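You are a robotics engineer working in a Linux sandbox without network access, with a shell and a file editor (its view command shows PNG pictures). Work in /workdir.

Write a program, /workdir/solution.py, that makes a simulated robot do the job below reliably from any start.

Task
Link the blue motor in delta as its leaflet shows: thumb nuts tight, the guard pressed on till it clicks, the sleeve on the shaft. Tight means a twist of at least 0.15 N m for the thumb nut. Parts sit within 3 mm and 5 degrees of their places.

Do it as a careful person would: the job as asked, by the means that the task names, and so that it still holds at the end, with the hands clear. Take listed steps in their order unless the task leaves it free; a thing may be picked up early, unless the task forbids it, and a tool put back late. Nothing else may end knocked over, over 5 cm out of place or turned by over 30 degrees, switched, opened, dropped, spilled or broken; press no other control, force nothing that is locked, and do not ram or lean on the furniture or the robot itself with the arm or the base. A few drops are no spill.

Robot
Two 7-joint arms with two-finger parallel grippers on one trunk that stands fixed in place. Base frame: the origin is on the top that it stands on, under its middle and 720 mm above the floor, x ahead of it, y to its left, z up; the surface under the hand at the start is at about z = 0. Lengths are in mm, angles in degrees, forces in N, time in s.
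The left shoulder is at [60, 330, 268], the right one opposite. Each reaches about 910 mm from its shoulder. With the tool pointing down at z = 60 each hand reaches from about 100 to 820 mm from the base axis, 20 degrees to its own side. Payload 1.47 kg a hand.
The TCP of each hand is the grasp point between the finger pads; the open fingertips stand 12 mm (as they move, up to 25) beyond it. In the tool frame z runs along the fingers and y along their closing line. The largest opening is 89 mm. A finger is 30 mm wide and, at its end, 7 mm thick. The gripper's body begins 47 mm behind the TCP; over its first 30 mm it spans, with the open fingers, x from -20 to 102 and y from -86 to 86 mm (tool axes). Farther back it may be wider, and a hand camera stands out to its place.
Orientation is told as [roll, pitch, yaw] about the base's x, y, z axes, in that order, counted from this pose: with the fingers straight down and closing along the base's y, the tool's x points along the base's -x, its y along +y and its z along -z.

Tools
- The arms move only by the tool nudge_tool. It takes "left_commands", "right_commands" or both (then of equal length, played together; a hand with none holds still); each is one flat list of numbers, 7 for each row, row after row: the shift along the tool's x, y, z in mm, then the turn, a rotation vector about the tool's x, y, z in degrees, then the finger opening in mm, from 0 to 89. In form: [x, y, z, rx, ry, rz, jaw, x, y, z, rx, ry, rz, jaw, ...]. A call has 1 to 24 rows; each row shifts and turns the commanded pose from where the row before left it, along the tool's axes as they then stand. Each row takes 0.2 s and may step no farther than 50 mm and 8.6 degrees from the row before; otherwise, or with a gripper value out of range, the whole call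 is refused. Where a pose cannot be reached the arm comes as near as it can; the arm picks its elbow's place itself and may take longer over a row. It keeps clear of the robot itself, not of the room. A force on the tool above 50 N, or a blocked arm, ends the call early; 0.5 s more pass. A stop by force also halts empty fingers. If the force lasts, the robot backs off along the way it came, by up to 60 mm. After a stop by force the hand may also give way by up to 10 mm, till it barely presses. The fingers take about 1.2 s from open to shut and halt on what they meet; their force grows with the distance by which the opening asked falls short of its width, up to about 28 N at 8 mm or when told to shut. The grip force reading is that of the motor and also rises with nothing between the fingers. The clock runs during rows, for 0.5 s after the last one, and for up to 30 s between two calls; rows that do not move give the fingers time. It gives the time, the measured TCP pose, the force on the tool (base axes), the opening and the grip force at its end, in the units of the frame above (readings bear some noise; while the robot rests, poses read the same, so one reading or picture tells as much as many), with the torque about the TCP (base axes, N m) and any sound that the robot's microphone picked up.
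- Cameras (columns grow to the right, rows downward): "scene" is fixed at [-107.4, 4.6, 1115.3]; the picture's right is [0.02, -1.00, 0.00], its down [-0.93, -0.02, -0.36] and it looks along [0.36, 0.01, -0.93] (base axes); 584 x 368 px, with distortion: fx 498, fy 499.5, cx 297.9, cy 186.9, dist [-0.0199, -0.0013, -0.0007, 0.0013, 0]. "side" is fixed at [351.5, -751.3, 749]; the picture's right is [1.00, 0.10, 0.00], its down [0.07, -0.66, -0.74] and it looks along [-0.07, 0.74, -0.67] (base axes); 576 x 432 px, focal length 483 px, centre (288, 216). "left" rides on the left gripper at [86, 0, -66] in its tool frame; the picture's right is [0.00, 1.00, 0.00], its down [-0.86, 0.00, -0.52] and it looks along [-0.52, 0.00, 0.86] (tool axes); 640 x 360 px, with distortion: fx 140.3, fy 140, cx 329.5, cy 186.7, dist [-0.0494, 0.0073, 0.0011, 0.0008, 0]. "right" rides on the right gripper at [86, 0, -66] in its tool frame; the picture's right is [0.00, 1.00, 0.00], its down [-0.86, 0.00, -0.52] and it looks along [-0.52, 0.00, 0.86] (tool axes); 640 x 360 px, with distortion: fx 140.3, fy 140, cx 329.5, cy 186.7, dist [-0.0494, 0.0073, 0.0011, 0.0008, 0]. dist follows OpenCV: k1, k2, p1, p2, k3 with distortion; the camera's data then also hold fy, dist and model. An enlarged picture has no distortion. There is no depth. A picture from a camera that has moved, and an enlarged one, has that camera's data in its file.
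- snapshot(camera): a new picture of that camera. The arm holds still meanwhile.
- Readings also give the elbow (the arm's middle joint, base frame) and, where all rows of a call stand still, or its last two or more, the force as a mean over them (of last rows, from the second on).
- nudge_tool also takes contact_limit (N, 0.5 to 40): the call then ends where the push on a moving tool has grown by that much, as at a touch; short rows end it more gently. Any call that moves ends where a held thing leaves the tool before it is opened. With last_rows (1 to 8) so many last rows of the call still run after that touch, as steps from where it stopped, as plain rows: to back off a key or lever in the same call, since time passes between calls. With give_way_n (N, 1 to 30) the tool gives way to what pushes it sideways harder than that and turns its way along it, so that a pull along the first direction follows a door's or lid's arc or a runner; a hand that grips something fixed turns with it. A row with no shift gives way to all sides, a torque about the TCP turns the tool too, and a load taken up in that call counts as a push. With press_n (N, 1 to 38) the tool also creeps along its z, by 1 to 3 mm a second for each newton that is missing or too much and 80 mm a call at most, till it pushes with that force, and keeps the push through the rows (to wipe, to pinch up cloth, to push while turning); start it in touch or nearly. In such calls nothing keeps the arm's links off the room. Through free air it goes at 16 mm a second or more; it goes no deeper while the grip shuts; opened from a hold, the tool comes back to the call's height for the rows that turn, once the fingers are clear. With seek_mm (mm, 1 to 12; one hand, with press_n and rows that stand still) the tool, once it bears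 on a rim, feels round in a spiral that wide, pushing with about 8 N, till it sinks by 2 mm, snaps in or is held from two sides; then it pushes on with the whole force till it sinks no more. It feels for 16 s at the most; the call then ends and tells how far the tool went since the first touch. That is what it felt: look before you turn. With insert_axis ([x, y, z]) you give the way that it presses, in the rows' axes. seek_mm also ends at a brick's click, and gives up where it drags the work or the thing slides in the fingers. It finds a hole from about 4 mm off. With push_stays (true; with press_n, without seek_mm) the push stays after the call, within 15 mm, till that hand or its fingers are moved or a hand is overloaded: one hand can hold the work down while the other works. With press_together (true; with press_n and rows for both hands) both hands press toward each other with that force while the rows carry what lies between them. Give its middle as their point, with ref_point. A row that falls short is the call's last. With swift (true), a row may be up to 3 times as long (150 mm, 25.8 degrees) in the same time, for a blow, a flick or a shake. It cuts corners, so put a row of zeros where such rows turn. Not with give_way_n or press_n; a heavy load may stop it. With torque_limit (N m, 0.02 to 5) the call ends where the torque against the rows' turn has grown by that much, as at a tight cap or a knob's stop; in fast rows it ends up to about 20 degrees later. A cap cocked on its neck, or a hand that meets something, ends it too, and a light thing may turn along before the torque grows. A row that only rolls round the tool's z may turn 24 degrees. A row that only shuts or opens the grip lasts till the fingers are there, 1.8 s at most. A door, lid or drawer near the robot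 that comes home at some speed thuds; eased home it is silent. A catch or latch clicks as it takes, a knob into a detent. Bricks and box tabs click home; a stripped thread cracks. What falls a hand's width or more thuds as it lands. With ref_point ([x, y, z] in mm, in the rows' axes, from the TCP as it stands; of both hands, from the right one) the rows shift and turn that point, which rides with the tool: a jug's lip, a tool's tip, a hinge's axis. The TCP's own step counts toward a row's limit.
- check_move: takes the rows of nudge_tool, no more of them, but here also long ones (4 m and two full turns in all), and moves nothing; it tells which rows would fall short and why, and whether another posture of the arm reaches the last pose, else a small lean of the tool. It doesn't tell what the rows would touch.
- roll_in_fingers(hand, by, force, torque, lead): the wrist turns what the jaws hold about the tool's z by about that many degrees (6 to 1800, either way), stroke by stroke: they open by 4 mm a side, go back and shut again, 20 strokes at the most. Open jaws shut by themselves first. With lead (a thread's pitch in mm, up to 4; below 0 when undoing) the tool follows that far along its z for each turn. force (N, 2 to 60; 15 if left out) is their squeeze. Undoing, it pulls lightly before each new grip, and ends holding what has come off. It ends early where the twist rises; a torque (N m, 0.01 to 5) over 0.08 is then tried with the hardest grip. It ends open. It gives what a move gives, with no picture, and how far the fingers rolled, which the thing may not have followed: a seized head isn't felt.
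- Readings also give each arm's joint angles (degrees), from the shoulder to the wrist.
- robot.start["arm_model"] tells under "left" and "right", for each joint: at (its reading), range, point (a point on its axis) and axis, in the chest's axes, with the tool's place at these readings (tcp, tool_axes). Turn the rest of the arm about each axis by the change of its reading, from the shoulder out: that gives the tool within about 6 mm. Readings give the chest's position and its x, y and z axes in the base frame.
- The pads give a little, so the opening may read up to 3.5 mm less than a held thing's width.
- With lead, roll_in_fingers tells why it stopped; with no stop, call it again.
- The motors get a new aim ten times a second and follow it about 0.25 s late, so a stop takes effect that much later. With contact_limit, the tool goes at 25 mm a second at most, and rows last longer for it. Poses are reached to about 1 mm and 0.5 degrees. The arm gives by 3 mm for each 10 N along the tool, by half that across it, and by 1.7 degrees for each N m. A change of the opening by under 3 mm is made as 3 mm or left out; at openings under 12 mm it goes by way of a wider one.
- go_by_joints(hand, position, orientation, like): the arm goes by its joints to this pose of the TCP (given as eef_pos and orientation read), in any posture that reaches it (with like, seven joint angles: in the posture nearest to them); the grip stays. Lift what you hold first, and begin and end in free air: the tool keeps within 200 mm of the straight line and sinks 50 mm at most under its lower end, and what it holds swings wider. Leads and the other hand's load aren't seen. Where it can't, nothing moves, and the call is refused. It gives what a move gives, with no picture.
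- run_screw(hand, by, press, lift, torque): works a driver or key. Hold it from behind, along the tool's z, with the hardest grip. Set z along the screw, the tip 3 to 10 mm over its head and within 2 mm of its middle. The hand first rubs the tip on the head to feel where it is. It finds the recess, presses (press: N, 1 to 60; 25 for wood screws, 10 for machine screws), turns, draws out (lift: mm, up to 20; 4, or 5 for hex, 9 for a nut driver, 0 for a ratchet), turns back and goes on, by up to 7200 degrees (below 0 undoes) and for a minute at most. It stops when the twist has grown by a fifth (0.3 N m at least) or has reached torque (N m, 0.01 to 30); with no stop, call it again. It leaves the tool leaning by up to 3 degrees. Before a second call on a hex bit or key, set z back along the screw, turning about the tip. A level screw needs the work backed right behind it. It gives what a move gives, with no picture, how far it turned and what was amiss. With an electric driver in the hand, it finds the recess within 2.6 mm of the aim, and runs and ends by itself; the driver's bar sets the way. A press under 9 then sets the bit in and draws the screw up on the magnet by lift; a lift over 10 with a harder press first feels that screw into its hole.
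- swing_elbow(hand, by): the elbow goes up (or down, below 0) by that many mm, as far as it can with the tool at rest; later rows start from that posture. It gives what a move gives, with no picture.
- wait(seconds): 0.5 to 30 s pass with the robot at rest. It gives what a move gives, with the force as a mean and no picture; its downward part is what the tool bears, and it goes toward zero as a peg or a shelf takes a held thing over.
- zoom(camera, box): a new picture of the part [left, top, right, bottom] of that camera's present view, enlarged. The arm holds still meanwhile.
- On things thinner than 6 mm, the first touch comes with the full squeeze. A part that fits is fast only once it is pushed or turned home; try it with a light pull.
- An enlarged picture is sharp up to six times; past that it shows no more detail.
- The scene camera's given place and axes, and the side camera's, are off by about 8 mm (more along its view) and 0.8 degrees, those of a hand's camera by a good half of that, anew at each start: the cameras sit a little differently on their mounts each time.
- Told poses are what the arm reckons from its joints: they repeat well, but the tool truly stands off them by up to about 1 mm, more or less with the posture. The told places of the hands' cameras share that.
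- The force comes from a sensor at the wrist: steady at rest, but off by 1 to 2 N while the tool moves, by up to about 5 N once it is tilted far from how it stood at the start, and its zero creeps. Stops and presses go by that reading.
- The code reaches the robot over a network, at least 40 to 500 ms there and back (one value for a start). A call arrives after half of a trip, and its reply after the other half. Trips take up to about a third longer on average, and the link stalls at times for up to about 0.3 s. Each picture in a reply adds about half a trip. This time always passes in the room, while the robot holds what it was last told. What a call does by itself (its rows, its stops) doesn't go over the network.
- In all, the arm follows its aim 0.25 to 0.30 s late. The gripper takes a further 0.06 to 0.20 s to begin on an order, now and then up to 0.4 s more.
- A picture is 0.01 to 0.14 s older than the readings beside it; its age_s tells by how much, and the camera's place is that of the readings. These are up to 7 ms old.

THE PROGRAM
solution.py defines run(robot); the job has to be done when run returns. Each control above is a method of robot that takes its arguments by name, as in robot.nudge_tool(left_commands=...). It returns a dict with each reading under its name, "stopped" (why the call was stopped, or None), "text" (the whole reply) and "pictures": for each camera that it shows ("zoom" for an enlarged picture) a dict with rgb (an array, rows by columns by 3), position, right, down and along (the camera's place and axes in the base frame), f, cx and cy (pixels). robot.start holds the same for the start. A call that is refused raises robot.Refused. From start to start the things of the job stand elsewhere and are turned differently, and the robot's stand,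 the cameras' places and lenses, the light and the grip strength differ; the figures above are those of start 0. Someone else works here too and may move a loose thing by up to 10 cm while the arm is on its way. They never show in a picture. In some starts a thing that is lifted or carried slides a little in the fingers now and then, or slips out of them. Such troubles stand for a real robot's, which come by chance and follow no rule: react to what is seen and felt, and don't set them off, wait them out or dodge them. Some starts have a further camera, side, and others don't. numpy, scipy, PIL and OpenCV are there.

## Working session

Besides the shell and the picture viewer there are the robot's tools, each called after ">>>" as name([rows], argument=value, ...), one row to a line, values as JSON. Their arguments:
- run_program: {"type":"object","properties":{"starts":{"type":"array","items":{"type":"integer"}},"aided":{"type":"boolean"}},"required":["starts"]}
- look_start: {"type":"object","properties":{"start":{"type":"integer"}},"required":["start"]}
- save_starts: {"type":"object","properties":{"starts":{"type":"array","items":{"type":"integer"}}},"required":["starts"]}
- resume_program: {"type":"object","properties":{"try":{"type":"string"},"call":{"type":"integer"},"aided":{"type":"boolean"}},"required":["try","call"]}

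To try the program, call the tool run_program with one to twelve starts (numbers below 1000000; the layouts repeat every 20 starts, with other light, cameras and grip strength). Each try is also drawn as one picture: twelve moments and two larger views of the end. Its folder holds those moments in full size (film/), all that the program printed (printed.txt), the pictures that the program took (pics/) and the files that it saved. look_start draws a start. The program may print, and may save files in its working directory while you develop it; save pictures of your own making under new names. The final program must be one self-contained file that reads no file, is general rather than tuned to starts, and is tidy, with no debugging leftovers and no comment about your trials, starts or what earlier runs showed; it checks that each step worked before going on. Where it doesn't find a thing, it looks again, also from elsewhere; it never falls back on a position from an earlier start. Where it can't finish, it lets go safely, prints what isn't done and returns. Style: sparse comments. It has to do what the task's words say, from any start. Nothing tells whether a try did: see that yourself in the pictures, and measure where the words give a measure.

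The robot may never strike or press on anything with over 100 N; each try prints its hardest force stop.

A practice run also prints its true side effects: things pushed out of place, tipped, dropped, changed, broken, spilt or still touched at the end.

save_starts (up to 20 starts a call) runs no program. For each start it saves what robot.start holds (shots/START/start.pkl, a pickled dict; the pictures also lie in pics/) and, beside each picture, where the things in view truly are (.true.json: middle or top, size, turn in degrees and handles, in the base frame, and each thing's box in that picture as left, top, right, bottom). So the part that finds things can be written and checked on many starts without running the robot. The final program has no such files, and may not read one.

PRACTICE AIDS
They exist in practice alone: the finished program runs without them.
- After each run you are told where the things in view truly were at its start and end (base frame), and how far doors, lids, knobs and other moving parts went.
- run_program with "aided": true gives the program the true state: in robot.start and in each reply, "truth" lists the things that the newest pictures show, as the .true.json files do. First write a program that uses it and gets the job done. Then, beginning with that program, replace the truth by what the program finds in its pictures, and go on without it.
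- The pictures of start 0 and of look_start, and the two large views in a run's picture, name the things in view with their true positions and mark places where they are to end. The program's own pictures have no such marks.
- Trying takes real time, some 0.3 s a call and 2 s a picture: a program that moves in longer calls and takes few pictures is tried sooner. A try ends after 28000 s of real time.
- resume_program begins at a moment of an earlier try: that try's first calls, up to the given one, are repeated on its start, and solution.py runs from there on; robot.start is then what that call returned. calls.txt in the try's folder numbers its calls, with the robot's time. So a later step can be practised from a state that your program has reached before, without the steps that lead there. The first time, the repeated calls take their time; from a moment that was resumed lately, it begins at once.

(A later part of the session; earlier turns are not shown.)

```bash
cd /workdir; cat src/a_geom.py src/b_view.py src/d_arm.py
```

```text
"""Links the motor in delta: three links, six thumb nuts, the guard and the shaft sleeve.

Poses are 4x4 matrices in mm. The motor's frame has its origin in the middle of the
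terminal plate's top, z up and the shaft toward -y.
"""
import collections
import functools
import heapq
import itertools

import cv2
import numpy as np
from numpy.linalg import inv, norm
from scipy import ndimage
from scipy.optimize import least_squares
from scipy.spatial import ConvexHull
from scipy.spatial.transform import Rotation

X, Y, Z = np.eye(3)


# ---------------------------------------------------------------- poses

def frame(position=(0, 0, 0), axes=np.eye(3)):
    pose = np.eye(4)
    pose[:3, :3], pose[:3, 3] = axes, position
    return pose


def shift(x=0.0, y=0.0, z=0.0):
    return frame((x, y, z))


def turn(axis, degrees=1.0):
    return frame(axes=cv2.Rodrigues(np.multiply(axis, np.radians(degrees)))[0])


def apply(pose, points):
    return np.asarray(points, float) @ pose[:3, :3].T + pose[:3, 3]


def rotvec(pose):
    return Rotation.from_matrix(pose[:3, :3]).as_rotvec(degrees=True)


def unit(vector):
    return vector / norm(vector)


def angle(a, b):
    return np.degrees(np.arccos(np.clip(unit(a) @ unit(b), -1, 1)))


def heading(vector):
    return np.degrees(np.arctan2(vector[1], vector[0]))


def wrap(degrees):
    return (degrees + 180) % 360 - 180


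def swing(a, b):
    """The shortest turn that takes direction a to direction b."""
    axis = np.cross(a, b)
    return turn(axis / norm(axis) if norm(axis) > 1e-9 else X, angle(a, b))


def pointing_down(position, toward):
    """A tool pose with the fingers down and the camera's side toward that heading."""
    return frame(position) @ turn(Z, toward) @ turn(X, 180)


def bearing(tool):
    """Where the camera's side of a tool would face with its lean taken out."""
    return heading((tool[0, 0] - tool[1, 1], tool[1, 0] + tool[0, 1]))


def gap(a, b):
    return norm(a[:3, 3] - b[:3, 3])


# ---------------------------------------------------------------- pictures

class View:
    """A picture with its camera; that of a hand follows the arm's present calibration."""

    def __init__(self, picture, arm=None, tool=None):
        self.arm, self.tool = arm, tool
        self.jaw = arm.opening if arm else None
        self.rgb = cv2.GaussianBlur(np.asarray(picture['rgb'], np.float32), (0, 0), 0.8)
        self.focal = np.array([picture['f'], picture.get('fy', picture['f'])], float)
        self.centre = np.array([picture['cx'], picture['cy']], float)
        self.dist = picture.get('dist')
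        self.told = frame(picture['position'],
                          np.c_[picture['right'], picture['down'], picture['along']])

    @property
    def pose(self):
        return self.tool @ self.arm.mount if self.arm else self.told

    @property
    def white(self):
        return self.arm.white if self.arm else np.ones(3, np.float32)

    def pixels(self, local):
        xy = local[..., :2] / np.maximum(local[..., 2:], 1e-3)
        if self.dist is not None:
            r2 = np.minimum((xy ** 2).sum(-1, keepdims=True), 9)
            xy = xy * (1 + self.dist[0] * r2 + self.dist[1] * r2 ** 2)
        return xy * self.focal + self.centre

    def project(self, points):
        return self.pixels(apply(inv(self.pose), points))

    def ray(self, uv):
        way = self.pose[:3, :3] @ [*((np.asarray(uv) - self.centre) / self.focal), 1]
        return way / norm(way)

    def at_height(self, uv, z):
        eye, way = self.pose[:3, 3], self.ray(uv)
        return eye + way * (z - eye[2]) / min(way[2], -1e-3)

    def scale(self, point):
        """Pixels per mm at that point."""
        return self.focal[0] / max(apply(inv(self.pose), point)[2], 1)

    def shows(self, uv, margin=0):
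        height, width = self.rgb.shape[:2]
        return np.all((uv >= margin) & (uv <= np.array([width, height]) - 1 - margin), axis=-1)

    def sample(self, uv):
        colours = cv2.remap(self.rgb, uv.astype(np.float32), None, cv2.INTER_LINEAR,
                            borderMode=cv2.BORDER_REPLICATE)
        return colours / self.white


def find_plate(views):
    """The place where a light patch is flanked by the motor's blue, summed over views."""
    grid = np.stack(np.meshgrid(np.arange(100, 600, 2.5), np.arange(-450, 450, 2.5),
                                [PLATE_Z], indexing='ij'), -1)[:, :, 0]
    total = np.zeros(grid.shape[:2])
    for view in views:
        uv = view.project(grid)
        rgb = view.sample(uv) * view.shows(uv)[..., None]
        blue = (rgb[..., 2] > 1.35 * rgb[..., 0] + 4).astype(float)
        light = ((rgb.min(-1) > 70) & (rgb[..., 0] > 0.9 * rgb[..., 2])
                 & (rgb[..., 2] > 0.58 * rgb[..., 0])).astype(float)
        ends = ndimage.uniform_filter(blue, (24, 12))
        flanks = np.sqrt(np.abs(np.roll(ends, 32, 1) * np.roll(ends, -30, 1)))
        total += ndimage.uniform_filter(light, (32, 44)) ** 3 * flanks
    total = ndimage.gaussian_filter(total, 2)
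    best = np.unravel_index(total.argmax(), total.shape)
    return grid[best] if total[best] > 0.15 else None


# ---------------------------------------------------------------- arms

MOUNT = frame((86, 0, -66.7), np.c_[Y, [-0.856, 0, -0.517], [-0.517, 0, 0.856]])
DOWN = np.diag([-1, 1, -1])
WRIST = (0, 0, -247)
GIVE = np.array([0.15, 0.15, 0.3])
TRAVEL_Z = 280
HEIGHTS = (0, 130, 180, 230, TRAVEL_Z)
TUCKED = (-29, 0, 132, 0, 77)
# How strongly each joint is drawn to zero, so that the elbow stays up and the wrist straight.
NEAT = np.array([0, 0, 0.003, 0, 0.001, 0, 0])


def stages(first, last, step):
    """Postures from the first to the last, about that many degrees apart."""
    return np.linspace(first, last, int(max(abs(last - first) / (1, 1, 1, 1, 1, 1, 4)) / step) + 2)


class Chain:
    """An arm's joints, to foresee its postures."""

    def __init__(self, model, chest):
        self.home, self.points = np.array(model['at']), apply(chest, model['point'])
        self.axes = np.array(model['axis']) @ chest[:3, :3].T
        self.tool = chest @ frame(model['tcp'], np.transpose(model['tool_axes']))
        self.low, self.high = np.transpose(model['range']) + np.outer((1, -1), (9, 9, 9, 3, 9, 9, 9))

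    def place(self, joints):
        """The tool's pose, and a point and the axis of each joint."""
        moved, points, axes = np.eye(4), [], []
        for point, axis, degrees in zip(self.points, self.axes, joints - self.home):
            points.append(apply(moved, point))
            axes.append(moved[:3, :3] @ axis)
            moved = moved @ frame(point) @ turn(axis, degrees) @ frame(-point)
        return moved @ self.tool, np.array(points), np.array(axes)

    def solve(self, pose, joints, neat=0 * NEAT, limited=True):
        """Joint angles near these that reach the pose, or None."""
        for _ in range(50):
            tool, points, axes = self.place(joints)
            miss = np.r_[(pose - tool)[:3, 3], 5 * rotvec(pose @ inv(tool))]
            slopes = np.c_[np.radians(np.cross(axes, tool[:3, 3] - points)), 5 * axes]
            beyond = (joints - np.clip(joints, self.low, self.high)) * limited
            stiff = 0.002 + 0.02 * norm(miss) + neat + 2 * (beyond != 0)
            step = np.linalg.solve(slopes @ slopes.T + np.diag(stiff),
                                   slopes @ miss - neat * joints - 2 * beyond)
            joints = joints + step / max(1, np.abs(step).max() / 25)
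            if np.abs(step).max() < 0.3:
                break
        return joints if norm(miss) < 4 and np.abs(beyond).max() < 2.5 else None

    def follow(self, joints, start, goal):
        """The joint angles after a straight move without a turn, or None."""
        for t in np.linspace(0, 1, int(gap(start, goal) / 50) + 2)[1:]:
            if joints is not None:
                joints = self.solve(frame(t * (goal - start)[:3, 3]) @ start, joints)
        return joints

    def postures(self, pose):
        """Ways to reach the pose with the elbow up, the neatest first."""
        found, out = [], heading(apply(pose, WRIST) - self.points[0])
        base, roll = self.axes[0, 2] * np.array([out, wrap(out - bearing(pose))])
        for aside, bend in itertools.product((25, -25), (50, -40)):
            joints = self.solve(pose, np.array([base, 0, aside, 130, 0, bend, roll]), limited=False)
            if joints is not None:
                joints[::2] = wrap(joints[::2])
                joints = self.solve(pose, joints, NEAT)
            if joints is not None and all(np.abs(joints - other).max() > 20 for other in found):
                found.append(joints)
        return sorted(found, key=lambda joints: NEAT @ joints ** 2)


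class Arm:
    """One arm; `pose` is where its tool reads to be, `aim` where it is commanded."""

    def __init__(self, robot, name):
        self.robot, self.name = robot, name
        self.side = 1 if name == 'left' else -1
        self.shoulder = np.array([60, 330 * self.side, 268.0])
        self.chain = Chain(robot.start['arm_model'][name], frame(
            robot.start['chest position'], np.transpose(robot.start['chest axes'])))
        self.mount, self.white = MOUNT, np.ones(3, np.float32)
        self.lens = View(robot.start['pictures'][name])
        self.read(robot.start)
        self.aim, self.jaw, self.rest = self.pose, self.opening, self.force
        self.adrift = self.touching = self.parked = False
        self.grasp = None

    def read(self, reply):
        def reading(key):
            return np.array(reply[f'{self.name}_{key}'], float)
        axes = Rotation.from_euler('xyz', reading('orientation'), degrees=True).as_matrix()
        self.pose = frame(reading('eef_pos'), axes @ DOWN)
        self.force, self.twist = reading('force'), reading('ft_torque')[2]
        self.opening, self.joints = float(reading('opening')), reading('joint angles')
        self.wound = self.side * self.joints[6]
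        self.stopped, self.heard = reply.get('stopped'), str(reply.get('heard') or '')
        self.reply = reply

    def commands(self, rows):
        return {f'{self.name}_commands': [float(value) for row in rows for value in row]}

    def rows(self, way, step=48, degrees=8.4):
        rows, pose = [], self.aim
        for goal in way:
            change = inv(pose) @ goal
            count = int(max(norm(change[:3, 3]) / step, norm(rotvec(change)) / degrees) + 0.999)
            stride, spin = (goal - pose)[:3, 3] / max(count, 1), rotvec(change) / max(count, 1)
            for _ in range(count):
                rows.append([*(pose[:3, :3].T @ stride), *spin, self.jaw])
                pose = frame(stride) @ pose @ turn(spin)
        return rows or [[0] * 6 + [self.jaw]]

    def play(self, rows, **options):
        """Runs rows and keeps track of the commanded pose; false if they were cut short."""
        for first in range(0, len(rows), 24):
            chunk = rows[first:first + 24]
            self.read(self.robot.nudge_tool(**self.commands(chunk), **options))
            for row in chunk:
                self.aim = self.aim @ frame(row[:3]) @ turn(row[3:6])
            miss = inv(self.aim) @ self.pose
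            load = self.pose[:3, :3].T @ (self.force - self.rest)
            short = 0
            if self.stopped or 'press_n' in options:
                self.aim, self.adrift = self.pose @ frame(-GIVE * load), True
            elif norm(load) < 4 or not self.touching:
                short = norm(miss[:3, 3]) - 6 * self.adrift
                gain = 1 if self.adrift or short > 3 else 0.3
                self.aim = self.aim @ frame(gain * miss[:3, 3]) @ turn(rotvec(miss), gain)
                self.adrift = False
            if self.stopped or short > 6:
                return False
            if not self.touching:
                self.rest = self.force
        return True

    def move(self, *way, step=48, **options):
        return self.play(self.rows(way, step), **options)

    def touch(self, goal, limit=6, step=3):
        """Goes slowly and stops at a touch; true if it got there."""
        self.touching = True
        return self.move(goal, step=step, contact_limit=limit)

    def press(self, way, force, seconds=1, sway=0.0, **options):
        """Pushes that way; swaying up and down by so many mm frees what would wedge."""
        self.touching = True
        axis = [float(value) for value in self.pose[:3, :3].T @ way]
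        rises = np.diff(sway * np.sin(np.arange(5 * seconds + 1) * np.pi / 5))
        self.play([[*(rise * self.pose[2, :3]), 0, 0, 0, self.jaw] for rise in rises],
                  press_n=force, insert_axis=axis, **options)

    def ease(self):
        """Takes the push off without moving what is touched."""
        if gap(self.aim, self.pose) > 1.2:
            self.move(self.pose, step=4)

    def pulls_free(self, goal):
        """Draws the held part back with a light pull; false if it is fast."""
        self.ease()
        return self.touch(goal, 9, 4) or self.opening < 9

    def leave(self, *way):
        done = self.move(*way, step=20)
        self.touching, self.rest = False, self.force
        return done

    def grip(self, jaw):
        self.jaw = jaw
        return self.play([[0] * 6 + [jaw]])

    def roll(self, degrees, rate=24, sink=0.0, **options):
        count = max(1, int(abs(degrees) / rate + 0.99))
        return self.play([[0, 0, sink / count, 0, 0, degrees / count, self.jaw]] * count, **options)

    def go_by_joints(self, postures, goal):
        """Goes through the postures, the last being that of the goal, in short legs."""
        stops = [joints for first, last in zip(postures, postures[1:])
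                 for joints in stages(first, last, 75)[1:]]
        for joints in stops:
            pose = goal if joints is stops[-1] else self.chain.place(joints)[0]
            orientation = Rotation.from_matrix(pose[:3, :3] @ DOWN).as_euler('xyz', degrees=True)
            try:
                self.read(self.robot.go_by_joints(
                    hand=self.name, position=pose[:3, 3].tolist(),
                    orientation=orientation.tolist(), like=joints.tolist()))
            except self.robot.Refused:
                return False
            self.aim, self.adrift, self.rest = self.pose, True, self.force
            if self.stopped:
                return False
        return True

    def stretch(self, pose):
        return norm(apply(pose, WRIST) - self.shoulder)

    def holds(self, width):
        return width - 5 < self.opening < width + 4

    def objection(self, way):
        """What the robot finds amiss with a straight way through these poses, if anything."""
        try:
            reply = self.robot.check_move(**self.commands(self.rows(way, 1000, 170)))
        except self.robot.Refused as refusal:
            return str(refusal)
        return str(reply.get(f'{self.name} hand would fall short') or '')

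    def reaches(self, way):
        return not self.objection(way)

    def winding(self, pose):
        """The camera's bearing from the way out of the shoulder; the wrist ends near 180."""
        return wrap(bearing(pose) - heading(pose[:3, 3] - self.shoulder))

    def comfort(self, pose):
        """A rough cost of going to that pose, infinite where it is out of reach."""
        stretch = self.stretch(pose)
        if not 176 < stretch < 730:
            return np.inf
        away = norm(rotvec(inv(self.pose) @ pose)) + gap(self.pose, pose) / 4
        beyond = max(0, -self.side * pose[1, 3] - 40)
        other = norm((apply(pose, WRIST) - self.shoulder * (1, -1, 1))[:2])
        return (max(0, 270 - stretch) + max(0, stretch - 600) + beyond) / 150 + stretch / 3000 \
            + (max(0, 220 - stretch) + max(0, 280 - other)) / 20 \
            + (self.winding(pose) / 170) ** 4 + 0.25 * away / (away + 40) + 0.2 * self.parked

    def routes(self, posture, goal):
        """Ways to the goal's posture, lowest first: two poses to lift to, and postures between."""
        for height in HEIGHTS:
            start, end = (shift(z=max(0, height - pose[2, 3])) @ pose for pose in (self.aim, goal))
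            first = self.chain.follow(self.joints, self.aim, start)
            last = self.chain.follow(posture, goal, end)
            if first is not None and last is not None:
                yield start, end, [first, last]
                if height == TRAVEL_Z:
                    base, *_, roll = (first + last) / 2
                    yield start, end, [first, np.array([base, *TUCKED, roll]), last]

    def zoom(self, point, span):
        """A picture of about that many mm from top to bottom round the point."""
        local = apply(inv(self.pose @ self.mount), point)
        size = np.array(self.lens.rgb.shape[1::-1])
        half = size / np.clip(size[1] * norm(local) / self.lens.focal[1] / span, 1.5, 6) / 2
        centre = np.clip(self.lens.pixels(local), half, size - half)
        box = [int(round(edge)) for edge in (*(centre - half), *(centre + half))]
        reply = self.robot.zoom(camera=self.name, box=box)
        return View(reply['pictures']['zoom'], self, self.pose)
```

```bash
cd /workdir; cat src/c_fit.py
```

```text
# ---------------------------------------------------------------- shapes

class Solid:
    """A convex piece of a model, or a flat mark that shows toward `facing`."""

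    def __init__(self, points, tone=None, facing=None, hole=False):
        self.points, self.tone = np.array(points, float), tone
        self.facing, self.hole = facing, hole
        self.planes = None
        if facing is None:
            self.planes = np.unique(ConvexHull(self.points).equations.round(5), axis=0)

    def moved(self, pose):
        facing = None if self.facing is None else pose[:3, :3] @ self.facing
        return Solid(apply(pose, self.points), self.tone, facing, self.hole)

    def distance(self, points):
        return (points @ self.planes[:, :3].T + self.planes[:, 3]).max(-1)

    def entry(self, eye, rays, grow=0.0):
        """The share of each ray at which it enters the solid, infinite if it misses."""
        slopes = rays @ self.planes[:, :3].T
        slopes[np.abs(slopes) < 1e-9] = 1e-9
        cuts = (grow - self.planes[:, :3] @ eye - self.planes[:, 3]) / slopes
        first = np.where(slopes < 0, cuts, -np.inf).max(1)
        return np.where(first < np.where(slopes > 0, cuts, np.inf).min(1), first, np.inf)


def block(low, high, bevel=0.0):
    """The corners of a box, its edges rounded off by the bevel."""
    points = []
    for signs in itertools.product((-1, 1), repeat=3):
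        corner = np.where(np.array(signs) > 0, high, low) - bevel * np.array(signs)
        for way in ((1, 0, 0), (0, 1, 0), (0, 0, 1), (1, 1, 0), (1, 0, 1), (0, 1, 1)):
            points.append(corner + bevel * np.multiply(signs, way) / norm(way))
    return np.unique(points, axis=0)


def lathe(profile, x=0.0, y=0.0, sides=20):
    """The points of a turned body about z, from (radius, height) pairs."""
    return [(x + r * np.cos(a), y + r * np.sin(a), z) for r, z in profile
            for a in np.arange(sides) * 2 * np.pi / sides]


PLATE_Z, BOARD, TABLE = 155.4, -146.0, -155.4
STUDS = [(x, y) for y in (-40, 0, 40) for x in (20, -20)]
PLATE = [Solid(block((-42.9, -59.9, -4.6), (42.9, 59.9, 0), 1.5), 'cream')] + [
    Solid(lathe([(2.7, 0.3), (2.7, 11), (1.7, 12)], x, y), 'brass') for x, y in STUDS]
SHAFT_TIP = shift(0, -129.8, -79) @ turn(X, 90) @ turn(Z, 90)
MOTOR_REAR = (0, 116, -79)
SHAFT = [Solid(lathe([(7, -29), (7, -0.6), (6.4, 0)]), 'steel')]
LINK = [Solid(block((-7.9, -7.3, 1.7), (7.9, 7.3, 10.8), 1.5), 'blue'),
        Solid(block((-27.7, -6.9, 0), (27.7, 6.9, 1.7)), 'brass')] + [
    Solid(lathe([(3.1, 0.85)], x), 'brass', way, True) for x in (-20, 20) for way in (Z, -Z)]
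NUT = [Solid(lathe([(10.3, 11), (10.3, 23)], sides=24), 'black'),
       Solid(lathe([(7.3, 0), (7.3, 11)]), 'brass'),
       Solid(lathe([(3.15, 23)]), 'bore', Z), Solid(lathe([(3, 0)]), 'bore', -Z)]
SLEEVE = [Solid(lathe([(10.9, 0), (10.9, 30.8), (9.4, 32.7)]), 'yellow'),
          Solid(lathe([(7, 0)]), 'bore', -Z)]
GUARD = [Solid(lathe([(10.4, 36), (12.7, 56)]), 'black'),
         Solid(block((-46.5, -63.5, 0), (46.5, 63.5, 36)), 'grey'),
         Solid(block((-46.5, -63.5, 36), (46.5, 63.5, 36)), 'grey', Z)]
SHEET = np.array([(x, y, z) for x, z in ((0, 0), (134, 265)) for y in (-210, 210)], float)
LEAFLET = [Solid(SHEET, 'cream', Z - 2 * X)]


def fingertip(opening):
    return np.interp(opening, (40, 89), (25, 12))


def fingers(opening):
    tip = fingertip(opening)
    pad = block((-15, opening / 2, tip - 55), (15, opening / 2 + 7, tip))
    back = block((-9, opening / 2, tip - 70), (9, opening / 2 + 14, tip - 9))
    return [Solid(part * (1, side, 1)) for part in (pad, back) for side in (-1, 1)]


# ---------------------------------------------------------------- fitting shapes to pictures

# How the log of red, green and blue changes from a tone out to its surroundings.
CONTRAST = {'black': (0.6, 0.5, 0.4), 'bore': (0.5, 0.5, 0.5), 'blue': (0.9, 0.2, -0.8),
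            'brass': (-0.45, -0.45, 0.9), 'yellow': (-0.45, -0.55, 1.0), 'grey': (1.0, 0, -1.0),
            'cream': (-0.9, -0.4, 0), 'steel': (0.5, 0, -0.5)}
FREE = (20, 20, 20, 30, 30, 30)
SWELL = 1.0


def blockers_of(view, scene):
    blockers = list(scene)
    if view.arm:
        blockers.append((fingers(view.jaw), view.tool))
    return blockers


def blocked(points, view, blockers):
    hidden = np.zeros(len(points), bool)
    for solids, pose in blockers:
        eye, local = apply(inv(pose), view.pose[:3, 3]), apply(inv(pose), points)
        for solid in solids:
            if solid.planes is not None:
                hidden |= solid.entry(eye, local - eye, 0.8) < 1
    return hidden


def outline(model, pose, view, blockers):
    """Visible points on the model's outlines, their outward normals in the picture, their solids."""
    to_camera = inv(view.pose) @ pose
    eye = inv(to_camera)[:3, 3]
    points, normals, pieces = [np.zeros((0, 3))], [np.zeros((0, 2))], [np.zeros(0, int)]
    for number, solid in enumerate(model):
        if solid.facing is not None and (eye - solid.points[0]) @ solid.facing < 0:
            continue
        uv = view.pixels(apply(to_camera, solid.points))
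        a = cv2.convexHull(uv.astype(np.float32), returnPoints=False).ravel()
        b = np.roll(a, -1)
        sides = uv[b] - uv[a]
        lengths = norm(sides, axis=1) + 1e-9
        ends = np.cumsum(lengths)
        count = int(np.clip(ends[-1] / 4, 6, 150))
        along = (np.arange(count) + 0.5) * ends[-1] / count
        k = np.searchsorted(ends, along)
        share = ((ends[k] - along) / lengths[k])[:, None]
        points.append(share * solid.points[a[k]] + (1 - share) * solid.points[b[k]])
        normals.append(sides[k, ::-1] * (1, -1) / lengths[k, None] * (-1 if solid.hole else 1))
        pieces.append([number] * count)
    points, normals, pieces = (np.concatenate(a) for a in (points, normals, pieces))
    seen = view.shows(view.pixels(apply(to_camera, points)), 4)
    seen &= ~blocked(apply(pose, points), view, blockers)
    for solid in model:
        if solid.planes is not None:
            seen &= solid.entry(eye, points - eye, -0.8 if len(model) == 1 else -0.25) > 0.99
    return points[seen], normals[seen], pieces[seen]


def contrasts_of(model, pieces):
    return np.array([CONTRAST[solid.tone] for solid in model])[pieces]


def find_edges(view, uv, normals, contrasts, reach):
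    """How far along each normal the likeliest edge lies, in pixels, and its strength."""
    step = max(0.7, reach / 12)
    count = int(reach / step) + 3
    offsets = np.arange(-count, count + 1) * step
    lines = uv[:, None] + offsets[:, None] * normals[:, None]
    aside = normals[:, None, ::-1] * (1.3, -1.3)
    colours = (view.sample(lines - aside) + view.sample(lines) + view.sample(lines + aside)) / 3
    slopes = (colours[:, 2:] - colours[:, :-2]) / (2 * min(step, 1.5))
    level = ndimage.uniform_filter1d(colours, max(3, int(6 / step) | 1), 1)[:, 1:-1]
    slopes /= level + 12
    strength = np.maximum((slopes * contrasts[:, None]).sum(-1), 0) + 0.35 * norm(slopes, axis=-1)
    offsets = offsets[1:-1]
    peak = (strength[:, 1:-1] >= strength[:, 2:]) & (strength[:, 1:-1] >= strength[:, :-2])
    near = np.exp(-(offsets[1:-1] / reach) ** 2)
    rows, best = np.arange(len(uv)), (strength[:, 1:-1] * peak * near).argmax(1) + 1
    before, top, after = (strength[rows, best + k] for k in (-1, 0, 1))
    fine = np.clip(0.5 * (before - after) / (before - 2 * top + after - 1e-9), -0.5, 0.5)
    return offsets[best] + fine * step, top * peak[rows, best - 1]


def match(model, pose, view, blockers, reach):
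    """Outline points with the edge found for each: points, normals, solids, misses, trust."""
    points, normals, pieces = outline(model, pose, view, blockers)
    if len(points) == 0:
        return points, normals, pieces, np.zeros(0), np.zeros(0)
    misses, strength = find_edges(view, view.project(apply(pose, points)), normals,
                                  contrasts_of(model, pieces), reach)
    return points, normals, pieces, misses, np.clip((strength - 0.015) / 0.035, 0, 1)


def fit(model, pose, views, leeway=FREE, reaches=(4, 2, 1, 0.5), axes=np.eye(3), scene=(),
        expected=None):
    """Moves the model onto the edges in the views.

    leeway gives the likely shift (mm) and turn (degrees) from the expected pose, about the axes;
    reaches the distances (mm) at which edges are looked for, round by round. Blur makes things
    look fatter or thinner, so each solid's outline may also swell a little.
    """
    heart = np.concatenate([solid.points for solid in model]).mean(0)
    expected = pose if expected is None else expected
    blockers = [blockers_of(view, scene) for view in views]
    spread = np.r_[leeway, [SWELL] * len(model)] + 1e-3
    for reach in reaches:
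        centre, slopes, misses, trusts = apply(pose, heart), [], [], []
        for view, hiding in zip(views, blockers):
            pixels = max(2.0, reach * view.scale(centre))
            points, normals, pieces, miss, trust = match(model, pose, view, hiding, pixels)
            points = apply(pose, points)
            local = apply(inv(view.pose), points)
            pull = normals * view.focal / local[:, 2:]
            pull = np.c_[pull, -(pull * local[:, :2]).sum(1) / local[:, 2]] @ view.pose[:3, :3].T
            slopes.append(np.c_[pull @ axes, np.radians(np.cross(points - centre, pull)) @ axes,
                                np.eye(len(model))[pieces]] / pixels)
            misses.append(miss / pixels)
            trusts.append(trust)
        slopes, misses, trusts = (np.concatenate(a) for a in (slopes, misses, trusts))
        moved = np.r_[(centre - apply(expected, heart)) @ axes, rotvec(pose @ inv(expected)) @ axes,
                      np.zeros(len(model))]
        step, stiff = 0 * spread, 0.5 / spread ** 2 / max(reach, 0.5) ** 2
        for width in (0.7, 0.4, 0.3):
            weighted = slopes.T * trusts / (1 + ((misses - slopes @ step) / width) ** 2) ** 2
            step = np.linalg.solve(weighted @ slopes + np.diag(stiff),
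                                   weighted @ misses - stiff * moved)
        pose = frame(centre + axes @ step[:3]) @ turn(axes @ step[3:6]) @ frame(-centre) @ pose
    return pose


def support(model, pose, view, scene=()):
    """The share of the model's visible outline that has an edge under it."""
    *_, misses, trust = match(model, pose, view, blockers_of(view, scene), 3.0)
    return (trust / (1 + (misses / 1.3) ** 4)).sum() / (len(trust) + 3)


def relief(model, pose, view, scene=()):
    """The share of a light model's visible outline at which the surroundings are darker."""
    points, normals, _ = outline(model, pose, view, blockers_of(view, scene))
    if len(points) < 10:
        return 0.0
    uv = view.project(apply(pose, points))
    inner, outer = (view.sample(uv[:, None] + side * normals[:, None] * [[2], [4], [6]]).sum((1, 2))
                    for side in (-1, 1))
    return np.clip(np.log((inner + 50) / (outer + 50)) / 0.15, -1, 1).mean()


def slide(model, pose, view, radius, level=False, scene=(), count=3):
    """The best few poses, with scores, from shifting the model about in the picture."""
    points, normals, pieces = outline(model, pose, view, blockers_of(view, scene))
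    if len(points) < 10:
        return [(0.0, pose)]
    every = len(points) // 120 + 1
    points, normals = apply(pose, points[::every]), normals[::every]
    contrasts = contrasts_of(model, pieces[::every])
    centre = points.mean(0)
    scale, cells = view.scale(centre), int(np.clip(radius * 1.1, 6, 16))
    step = radius * scale / cells
    shifts = np.stack(np.meshgrid(*[np.arange(-cells, cells + 1) * step] * 2), -1)
    uv = view.project(points)[:, None] + shifts.reshape(-1, 2)
    across = max(0.8 * step, 1.5) * normals[:, None]
    change = np.log((view.sample(uv + across) + 12) / (view.sample(uv - across) + 12))
    score = np.clip((change * contrasts[:, None]).sum(-1), -0.15, 0.3).mean(0) / 0.3
    if model[0].tone in ('black', 'blue', 'yellow'):
        heart = model[0].points.mean(0)
        inner = view.project(apply(pose, heart + 0.7 * (model[0].points[::3] - heart)))
        inner = view.sample(inner[:, None] + shifts.reshape(-1, 2))
        score += 0.3 * has_tone(model[0].tone, inner).mean(0)
    score = score.reshape(shifts.shape[:2])
    peaks = np.argwhere(score == ndimage.maximum_filter(score, 3))
    found = []
    for i, j in sorted(peaks, key=lambda ij: -score[tuple(ij)])[:count]:
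        way = view.pose[:3, :2] @ shifts[i, j] / scale
        if level:
            way = view.at_height(view.project(centre + way), centre[2]) - centre
        found.append((score[i, j], frame(way) @ pose))
    return found


def track(model, pose, view, radius, leeway=FREE, axes=np.eye(3), scene=()):
    """The model's pose within about that radius of the one given, and its support."""
    reaches = [reach for reach in (5, 3) if reach < radius / 2] + [2, 1.5, 1, 0.5]
    found = []
    for _, guess in [(0, pose)] + slide(model, pose, view, radius, leeway[2] < 1, scene):
        guess = fit(model, guess, [view], leeway, reaches, axes, scene, pose)
        found.append((guess, support(model, guess, view, scene)))
    return max(found, key=lambda pair: pair[1])


def adjust_mount(sightings):
    """The camera's mount and the plate's pose that explain sightings from several sides."""
    seen = [(view.tool, inv(view.pose) @ pose) for view, pose in sightings]

    def poses(x):
        return MOUNT @ frame(x[:3]) @ turn(x[3:6]), frame(x[6:9]) @ turn(Z, x[9])

    def misses(x):
        mount, plate = poses(x)
        errors = [inv(plate) @ tool @ mount @ pose for tool, pose in seen]
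        return np.concatenate([x[:3] / 8, x[3:6] / 0.3] + [
            np.r_[error[:3, 3] / 0.5, rotvec(error) / 0.25] for error in errors])

    x = [0] * 6 + [*sightings[0][1][:3, 3], heading(sightings[0][1][:3, 0])]
    for loss in ('soft_l1', 'cauchy'):
        x = least_squares(misses, x, loss=loss, f_scale=2).x
    return poses(x)


# ---------------------------------------------------------------- telling the parts

def spins(step, *leans, full=360):
    return [turn(Z, yaw) @ lean for lean in leans for yaw in range(0, full, step)]


MODELS = {'link': LINK, 'nut': NUT, 'guard': GUARD, 'sleeve': SLEEVE}
ENDS = [np.eye(4), turn(X, 180)]
RESTS = {'link': spins(15, *ENDS, full=180) + spins(15, turn(X, 90)),
         'nut': ENDS + spins(30, turn(Y, 90)),
         'guard': spins(10, np.eye(4), full=180),
         'sleeve': ENDS + spins(30, turn(Y, 90))}
LEANS = {'link': spins(20, turn(Y, 15), turn(X, 30)), 'nut': spins(45, turn(Y, 60), turn(Y, 120)),
         'guard': [], 'sleeve': []}
SPOTS = {'dark': ((-0.4, -0.4, -0.2), 6, 21, 0.14, ('nut', 'guard')),
         'blue': ((-1, 0, 1), 3, 16, 0.3, ('link',)),
         'yellow': ((0.4, 0.6, -1), 5, 23, 0.3, ('sleeve', 'nut'))}


@functools.lru_cache
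def corners(kind):
    return np.concatenate([solid.points for solid in MODELS[kind]])


def middle(kind, pose):
    return apply(pose, (corners(kind).min(0) + corners(kind).max(0)) / 2)


def resting(kind, pose, floor):
    """The pose in which a part let go like that comes to lie."""
    up = pose[2, :3]
    ups = [Z * 1.2, -Z] + ([Y, -Y] if kind == 'link' else [unit(up * (1, 1, 0) + 1e-6 * X)])
    level = swing(pose[:3, :3] @ max(ups, key=lambda way: way @ up), Z) @ frame(axes=pose[:3, :3])
    over = (middle(kind, pose) - middle(kind, level)) * (1, 1, 0)
    return frame(over + (floor - apply(level, corners(kind))[:, 2].min()) * Z) @ level


def spots(view, centre, radius, pitch=1.5):
    """Dark, blue and yellow patches of a part's size, near a point and at its height."""
    steps = np.arange(-radius - 24, radius + 24, pitch)
    grid = centre + np.stack(np.meshgrid(steps, steps, [0], indexing='ij'), -1)[:, :, 0]
    uv = view.project(grid)
    logs = np.log(view.sample(uv) + 10)
    inside = view.shows(uv, 2) & (norm(grid - centre, axis=-1) < radius)
    found = []
    for name, (weights, core, ring, least, _) in SPOTS.items():
        feature = ndimage.gaussian_filter(logs @ weights, 1.5 / pitch)
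        around = [np.roll(feature, np.round(ring / pitch * np.array([np.cos(a), np.sin(a)]))
                          .astype(int), (0, 1)) for a in np.arange(16) * np.pi / 8]
        score = ndimage.gaussian_filter(feature, core / pitch / 1.4) - np.sort(around, 0)[11]
        peaks = (score == ndimage.maximum_filter(score, int(20 / pitch))) & (score > least) & inside
        found += [(score[i, j] / least, name, grid[i, j]) for i, j in np.argwhere(peaks)]
    found.sort(key=lambda spot: -spot[0])
    return [spot[1:] for spot in found
            if not blocked(spot[2][None], view, blockers_of(view, ()))[0]]


def has_tone(tone, rgb):
    red, green, blue = np.moveaxis(rgb + 4, -1, 0)
    pale = rgb.min(-1) + 12 > 0.7 * rgb.max(-1)
    golden = (blue < 0.53 * green) | (green > 0.84 * red) & (
        (blue < 0.8 * green) & (green > 170) | (blue < 0.92 * green) & (green > 240))
    bluish = (blue > 1.35 * red) | (blue > np.maximum(red, green) + 10) & (blue > 115)
    return {'black': pale & (green < 125), 'grey': pale, 'blue': bluish,
            'brass': golden, 'yellow': golden}[tone]


def agreement(model, pose, view, scene=()):
    """The share of the model's visible face that has its colour, piece by piece."""
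    solids = [solid for solid in model if solid.planes is not None]
    eye, shares, counts = apply(inv(pose), view.pose[:3, 3]), [], []
    for solid in solids:
        centre = solid.points.mean(0)
        points = np.concatenate([centre + share * (solid.points - centre)
                                 for share in np.arange(0.25, 0.9, 0.15)])
        entries = np.array([other.entry(eye, points - eye, 0 if other is solid else 0.7)
                            for other in solids])
        points = apply(pose, points[entries.argmin(0) == solids.index(solid)])
        uv = view.project(points)
        uv = uv[view.shows(uv) & ~blocked(points, view, blockers_of(view, scene))]
        if len(uv):
            shares.append(has_tone(solid.tone, view.sample(uv[None])).mean())
            counts.append(len(uv) / len(solid.points) * (1 if solid is solids[0] else 0.5))
    return np.average(shares, weights=counts) if counts else 0.0


def merit(kind, pose, view, scene=()):
    model = MODELS[kind]
    return support(model, pose, view, scene) * (0.3 + 0.7 * agreement(model, pose, view, scene))


def identify(kind, view, uv, floor, scene=()):
    """The best pose, and its merit, of such a part near that pixel, lying on that height."""
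    model = MODELS[kind]
    heart = model[0].points.mean(0)
    guesses, found = [], []
    for number, lean in enumerate(RESTS[kind] + LEANS[kind]):
        height = floor + apply(lean, heart)[2] - apply(lean, corners(kind))[:, 2].min()
        pose = frame(view.at_height(uv, height)) @ lean @ frame(-heart)
        score, pose = slide(model, pose, view, 9, True, scene, 1)[0]
        guesses.append((score, pose, number >= len(RESTS[kind])))
    guesses.sort(key=lambda guess: -guess[0])
    for leaning, count in ((False, 5), (True, 3)):
        for pose in [guess[1] for guess in guesses if guess[2] == leaning][:count]:
            tilt = 15 * leaning
            pose = fit(model, pose, [view], (20, 20, 4, tilt, tilt, 30), (4, 3, 2, 1.5, 1, 1, 0.5),
                       scene=scene)
            found.append((pose, merit(kind, pose, view, scene) - 0.05 * leaning))
    return max(found, key=lambda pair: pair[1])
```

```bash
cd /workdir; cat src/e_room.py
```

```text
# ---------------------------------------------------------------- room for the hand

MOTOR = [Solid(apply(turn(X, -90), lathe([(20, -100), (50, -91), (66, -74), (69, -60), (69, 100),
                                          (55, 112), (20, 116)], y=79, sides=16))),
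         Solid(block((-48, -65, -60), (48, 65, -4))),
         Solid(block((-69, -62, BOARD), (69, 62, BOARD + 16))),
         SHAFT[0].moved(SHAFT_TIP)]
GROUND = [Solid(block((-125, -380, TABLE - 20), (135, 360, BOARD))),
          Solid(block((-900, -1200, TABLE - 300), (900, 1200, TABLE)))]
WALL = [Solid(block((350, -1200, TABLE), (450, 1200, 900)))]
BASES = [Solid(lathe([(64, 0), (64, 16), (46, 150), (46, 220)], 60, y, 12)) for y in (-330, 330)]
MAST = [Solid(lathe([(46, 0), (46, 87)], sides=12)), Solid(block((-130, -25, 87), (72, 25, 107))),
        Solid(lathe([(22, 107)], -3, sides=8) + lathe([(22, 700)], -145, sides=8))]
STAND = [Solid(np.r_[SHEET, SHEET * (1.45, 1, 0)] * (1, 1.03, 1))]
ANY_STAND = [Solid(STAND[0].points * (1, 4, 1))]


def lattice(*axes):
    return np.array(list(itertools.product(*axes)), float)


@functools.lru_cache
def finger_points(opening):
    half, tip = opening / 2, fingertip(opening)
    points = np.r_[lattice((-13, -6.5, 0, 6.5, 13), (half, half + 7), [tip]),
                   lattice((-15, 15), (half, half + 7), tip - np.array([2, 9, 16, 26])),
                   lattice((-9, 0, 9), [half + 14], tip - np.array([9, 20]))]
    return np.r_[points, points * (1, -1, 1)]


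@functools.lru_cache
def hand_points(opening):
    """Points on the finger links, the gripper's body, its boxes and the wrist."""
    half, tip, knuckle = opening / 2, fingertip(opening), 54 + 0.36 * opening
    parts = [lattice((-15, 15), [half + 7], [tip - 38]), lattice((-13, 13), [half + 18], [tip - 45]),
             lattice((-9, 9), [half + 32], [tip - 60]), lattice((-7, 7), [knuckle], (-43, -50)),
             lattice((-55, -40), (0, 16), (-82, -100, -120))]
    parts += [lattice([x], (0, 12), [z]) for x, z in
              ((75, -77), (95, -66), (103, -76), (111, -87), (91, -99), (60, -102))]
    for z in (-48, -65, -82, -100, -125, -150):
        back, front, side = (np.interp(z, (-150, -48), ends)
                             for ends in ((-36, -20), (37, 30), (47, 53)))
        parts.append([(x, y, z) for x, y in ((back, 0), (back, 18), (back, 36), (-15, side),
                                             (0, side), (15, side), (front - 5, 42), (front, 30),
                                             (front, 15), (front, 0))])
    points = np.concatenate(parts)
    wrist = lathe([(52, -165), (44, -200), (44, -250), (40, -295)], sides=12)
    return np.unique(np.r_[points, points * (1, -1, 1), wrist], axis=0)


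def sweep(points, poses, step=20):
    """The points at every stage of a way through the poses."""
    stages = [poses[0]]
    for start, goal in zip(poses, poses[1:]):
        spin = rotvec(inv(start) @ goal)
        for t in np.linspace(0, 1, int(max(gap(start, goal) / step, norm(spin) / 12)) + 2)[1:]:
            stages.append(frame(t * (goal - start)[:3, 3]) @ start @ turn(spin, t))
    return np.array([apply(stage, points) for stage in stages])


class Room:
    """What the hand has to keep clear of, from (solids, pose, margin) triples."""

    def __init__(self, obstacles):
        self.planes, bounds = [], []
        for solids, pose, margin in obstacles:
            for solid in solids:
                if solid.planes is not None:
                    self.planes.append(solid.planes @ inv(pose) - (0, 0, 0, margin))
                    points = apply(pose, solid.points)
                    bounds.append((points.min(0) - margin, points.max(0) + margin))
        self.low, self.high = np.array(bounds).transpose(1, 0, 2)

    def clearance(self, points, most=20.0):
        flat = points.reshape(-1, 3)
        room, low, high = np.full(len(flat), float(most)), self.low - most, self.high + most
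        for k in np.flatnonzero(((low < flat.max(0)) & (high > flat.min(0))).all(1)):
            near, planes = ((flat > low[k]) & (flat < high[k])).all(1), self.planes[k]
            room[near] = np.minimum(room[near], (flat[near] @ planes[:, :3].T + planes[:, 3]).max(1))
        return room.reshape(points.shape[:-1])

    def crowding(self, points, least=4):
        """The cost of how near each set of hand points comes to things."""
        room = self.clearance(points).min(-1)
        return np.where(room < least, np.inf, np.maximum(0, 16 - room) ** 2 / 100)

    def strain(self, arm, tool):
        """The cost of the arm's posture, infinite if its forearm would be in the way."""
        wrist, z = apply(tool, WRIST), tool[:3, 2]
        back = (arm.shoulder - wrist) * (1, 1, 0)
        joint = wrist + 76 * unit(back - z * (back @ z) + 1e-3 * Z)
        forearm = joint + np.outer((0, 0.2, 0.4), arm.shoulder + 250 * Z - joint)
        outside = norm((forearm - arm.shoulder)[:, :2], axis=1) > 160
        return np.inf if any(outside & (self.clearance(forearm, 70) < 60)) else arm.comfort(tool)

    def passage(self, way, opening, least=4):
        """The cost of taking the hand along that way."""
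        if self.clearance(sweep(finger_points(opening), way, 8), 3).min() < 0.3:
            return np.inf
        return self.crowding(sweep(hand_points(opening), way), least).max()


# ---------------------------------------------------------------- ways to hold a part

class Hold:
    """Two faces to close on: their normal, their distance, and points midway between them."""

    def __init__(self, axis, width, patch, depth, price=0.0, seats=True, avoid=()):
        self.axis, self.width, self.patch, self.depth = axis, width, patch, depth
        self.price, self.seats, self.avoid = price, seats, avoid
        self.opening = round(width + 10)


def across(yaw):
    return apply(turn(Z, yaw), Y)


def round_holds(width, low, high, depth):
    patch = lattice([0], [0], np.linspace(low, high, 9))
    return [Hold(across(yaw), width, patch, depth) for yaw in range(0, 180, 15)]


FACE = lattice(np.linspace(-6, 6, 5), [0], np.linspace(4, 9.5, 4))
DISC = np.array(lathe([(5, 0)], sides=8))
HOLDS = {
    'link': [Hold(Y, 14.8, FACE, 4.2)]
    + [Hold(across(yaw), width, apply(turn(Z, yaw), FACE), 3.7, price, False, LINK[1:2])
       for yaw, width, price in ((90, 16, 0), (20, 18.5, 1), (45, 20.5, 1), (70, 19, 1),
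                                 (-20, 18.5, 1), (-45, 20.5, 1), (-70, 19, 1))]
    + [Hold(X, 56, lattice([0], np.linspace(-6, 6, 9), [0.85]), 5, 1, False)],
    'nut': round_holds(20.5, 12, 22, 6)
    + [Hold(apply(turn(X, yaw), Z), width, DISC + 11.5 * Z, 6, price, False)
       for yaw, width, price in ((0, 23, 0.3), (-15, 25.5, 1.5), (15, 25.5, 1.5),
                                 (-75, 22.5, 2), (75, 22.5, 2))],
    'sleeve': round_holds(21.8, 16, 30, 5)
    + [Hold(Z, 32.7, DISC + 16.3 * Z, 6, 0.3, False)],
    'guard': round_holds(25.7, 47, 56, 10.5)}
# The angles from upright at which a part may be let go: the work left then, and the longest drop.
RELEASES = {'link': {0: (1, 5), 20: (1.4, 4), 40: (1.9, 3), 90: (4, 2)},
            'nut': {0: (1, 2), 90: (3.5, 8), 180: (7, 1)},
            'sleeve': {90: (1, 2), 0: (3, 1), 180: (3, 1)},
            'guard': {0: (1, 2)}}
STEEPEST = {'link': 42, 'nut': 47, 'sleeve': 32, 'guard': 12}
SYMMETRY = {'link': 180, 'nut': 30, 'sleeve': 15, 'guard': 180}


class Part:
    def __init__(self, kind, pose):
        self.kind, self.model = kind, MODELS[kind]
        self.failures, self.missed = 0, []
        self.put(pose)

    def put(self, pose):
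        if self.kind in ('nut', 'sleeve'):
            pose = pose @ turn(Z, heading(pose[2, :2]))
        self.pose, self.centre = pose, middle(self.kind, pose)
        self.tilt = angle(pose[:3, 2], Z)


class Grasp:
    """A tool pose round a part; `held` is the part's pose in the tool once the jaws are shut."""

    def __init__(self, arm, part, hold, tool):
        self.arm, self.part, self.kind, self.hold, self.tool = arm, part, part.kind, hold, tool
        self.hover, self.found = None, inv(tool) @ part.pose
        axis, centre = self.found[:3, :3] @ hold.axis, apply(self.found, hold.patch.mean(0))
        self.held = frame(centre * (1, 0, 1)) @ swing(axis, Y * np.sign(axis[1])) \
            @ frame(-centre) @ self.found


def hand_axes(part, hold):
    """Ways to turn the tool to the hold, each as (cost, axes before the lean, lean)."""
    true = part.pose[:3, :3] @ hold.axis
    if abs(true[2]) > (0.6 if part.kind == 'link' or part.tilt < 45 else 0.3):
        return
    for skew in (0, -5, 5, -10, 10, -15, 15, -20, 20) if part.kind != 'guard' else (0,):
        y = apply(turn(unit(np.cross(true, Z)), skew), true)
        z = unit(y * y[2] - Z)
        axes = np.c_[np.cross(y, z), y, z]
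        square = heading(-part.pose[:3, 2] @ axes[:, ::-2])
        leans = [0, -6, 6, -12, 12, -18, 18, -24, 24, -35, 35, -45, 45, -52, 52, -58, 58]
        for lean, way in itertools.product(leans + [square] * bool(2 < abs(square) < 55), (1, -1)):
            cost = hold.price + abs(skew) / 20 + (skew / 12) ** 2 + abs(y[2]) + abs(lean) / 45
            yield cost, axes * (way, way, 1), lean * way


def place_pads(part, hold, axes, room):
    """The tool pose with these axes that covers the hold best, and its cost."""
    tip, centre = fingertip(hold.width), apply(part.pose, hold.patch.mean(0))
    hand = hand_points(hold.opening) @ axes.T
    if room.clearance(centre - (tip - hold.depth) * axes[:, 2] + hand, 0).min() < -9:
        return None, np.inf
    offsets = lattice((0, -4, 4, -8, 8, -12, 12), [0], tip - hold.depth + np.arange(-1.5, 4, 1.5))
    origins = (centre - offsets @ axes.T)[:, None]
    patch = (apply(part.pose, hold.patch) - origins) @ axes
    cover = np.clip(np.minimum(14.5 - np.abs(patch[..., 0]), tip - patch[..., 2]) / 2.5, 0, 1).mean(1)
    pads = origins + np.r_[finger_points(hold.opening), finger_points(hold.width + 2)] @ axes.T
    spare = room.clearance(pads, 3).min(1)
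    for solid in hold.avoid:
        spare = np.minimum(spare, solid.distance(apply(inv(part.pose), pads)).min(1) + 0.3)
    costs = 3 * (1 - cover) + 0.25 * np.maximum(0, 2.4 - spare) + 0.02 * np.abs(offsets[:, 0]) \
        + 0.05 * np.abs(offsets[:, 2] - tip + hold.depth)
    costs[(spare < 0.9) | (cover < 0.45)] = np.inf
    left = costs < np.inf
    if left.any():
        costs[left] += room.crowding(origins[left] + hand)
    return frame(origins[costs.argmin(), 0], axes), costs.min()


def releases(grasp):
    """Ways to let the part go on a floor at z = 0, cheapest first, as (cost, tool pose)."""
    down = pointing_down((0, 0, 0), 0)
    axes = (down @ grasp.held)[:3, :3]
    aside = Y if grasp.kind == 'link' else unit((axes[2] + 0.2 * axes[0]) * (1, 1, 0) + 1e-6 * X)
    found = []
    for tilt, (left, drop) in RELEASES[grasp.kind].items():
        for signed in np.radians(sorted({tilt, wrap(-tilt)})):
            tool = swing(axes @ (Z * np.cos(signed) + aside * np.sin(signed)), Z) @ down
            tool = shift(z=-apply(tool @ grasp.held, corners(grasp.kind))[:, 2].min()) @ tool
            lift = max(0, 1 - apply(tool, finger_points(grasp.hold.opening))[:, 2].min())
            body = apply(tool, hand_points(grasp.hold.opening))[:, 2].min() + lift
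            if tool[2, 2] < -0.48 and lift <= drop and body > 8:
                found.append((left + 0.15 * lift + 0.3 * (1 + tool[2, 2]), shift(z=lift) @ tool))
    return sorted(found, key=lambda way: way[0])


def seatings(grasp, seat, room, reserve=0):
    """Tool poses that bring the held part to its seat, cheapest first, as (cost, tool pose)."""
    found = []
    if not grasp.hold.seats or grasp.kind == 'sleeve' and grasp.arm.side > 0:
        return found
    for yaw in range(0, 360, SYMMETRY[grasp.kind]):
        tool = seat @ turn(Z, yaw) @ inv(grasp.held)
        lean = angle(tool[:3, 2], -Z)
        if lean < STEEPEST[grasp.kind] - reserve:
            way = [tool, frame(30 * seat[:3, 2]) @ tool]
            cost = room.strain(grasp.arm, tool) + lean / 90 + 3 * abs(tool[2, 1]) \
                + room.passage(way, round(grasp.hold.width + 6), 3 + reserve) / 2
            found += [(cost, tool)] * bool(cost < np.inf)
    return sorted(found, key=lambda way: way[0])


def pusher(point, way, lean):
    """The tool pose at which the shut fingertips push that way on the point."""
    return pointing_down(point, heading(-way)) @ turn(Y, -lean) @ shift(14, 0, -24)


def grasps(arms, parts, seat, room_for):
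    """All workable grasps of these parts, cheapest first; each is worked out only in its turn."""
    queue, count = [], itertools.count()

    def later(cost, step, *arguments):
        if cost < np.inf:
            heapq.heappush(queue, (cost, next(count), step, arguments))

    def turn_hand(cost, part):
        room = room_for(part)
        for hold in HOLDS[part.kind]:
            for extra, axes, lean in hand_axes(part, hold):
                later(cost + extra, set_pads, part, hold, axes, lean, room)

    def set_pads(cost, part, hold, axes, lean, room):
        tool, extra = place_pads(part, hold, axes @ turn(Y, lean)[:3, :3], room)
        if extra < np.inf:
            extra += 3 * sum(norm(rotvec(inv(tool) @ other)) < 11 for other in part.missed)
            for arm in arms:
                later(cost + extra + room.strain(arm, tool), foresee,
                      Grasp(arm, part, hold, tool), room)

    def foresee(cost, grasp, room):
        for back in (unit(Z - grasp.tool[:3, 2]), -grasp.tool[:3, 2], Z):
            grasp.hover = frame(60 * back) @ grasp.tool
            extra = room.passage([grasp.tool, grasp.hover, shift(z=100) @ grasp.hover],
                                 grasp.hold.opening) / 2
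            if extra < np.inf:
                ways = seatings(grasp, seat, room, 5) + [(way[0] + 2,) for way in releases(grasp)]
                return later(cost + extra + min((way[0] for way in ways), default=np.inf),
                             None, grasp)

    for rank, part in enumerate(parts):
        later(0.5 * rank + 2 * part.failures, turn_hand, part)
    while queue:
        cost, _, step, arguments = heapq.heappop(queue)
        if step:
            step(cost, *arguments)
        else:
            yield cost, arguments[0]
```

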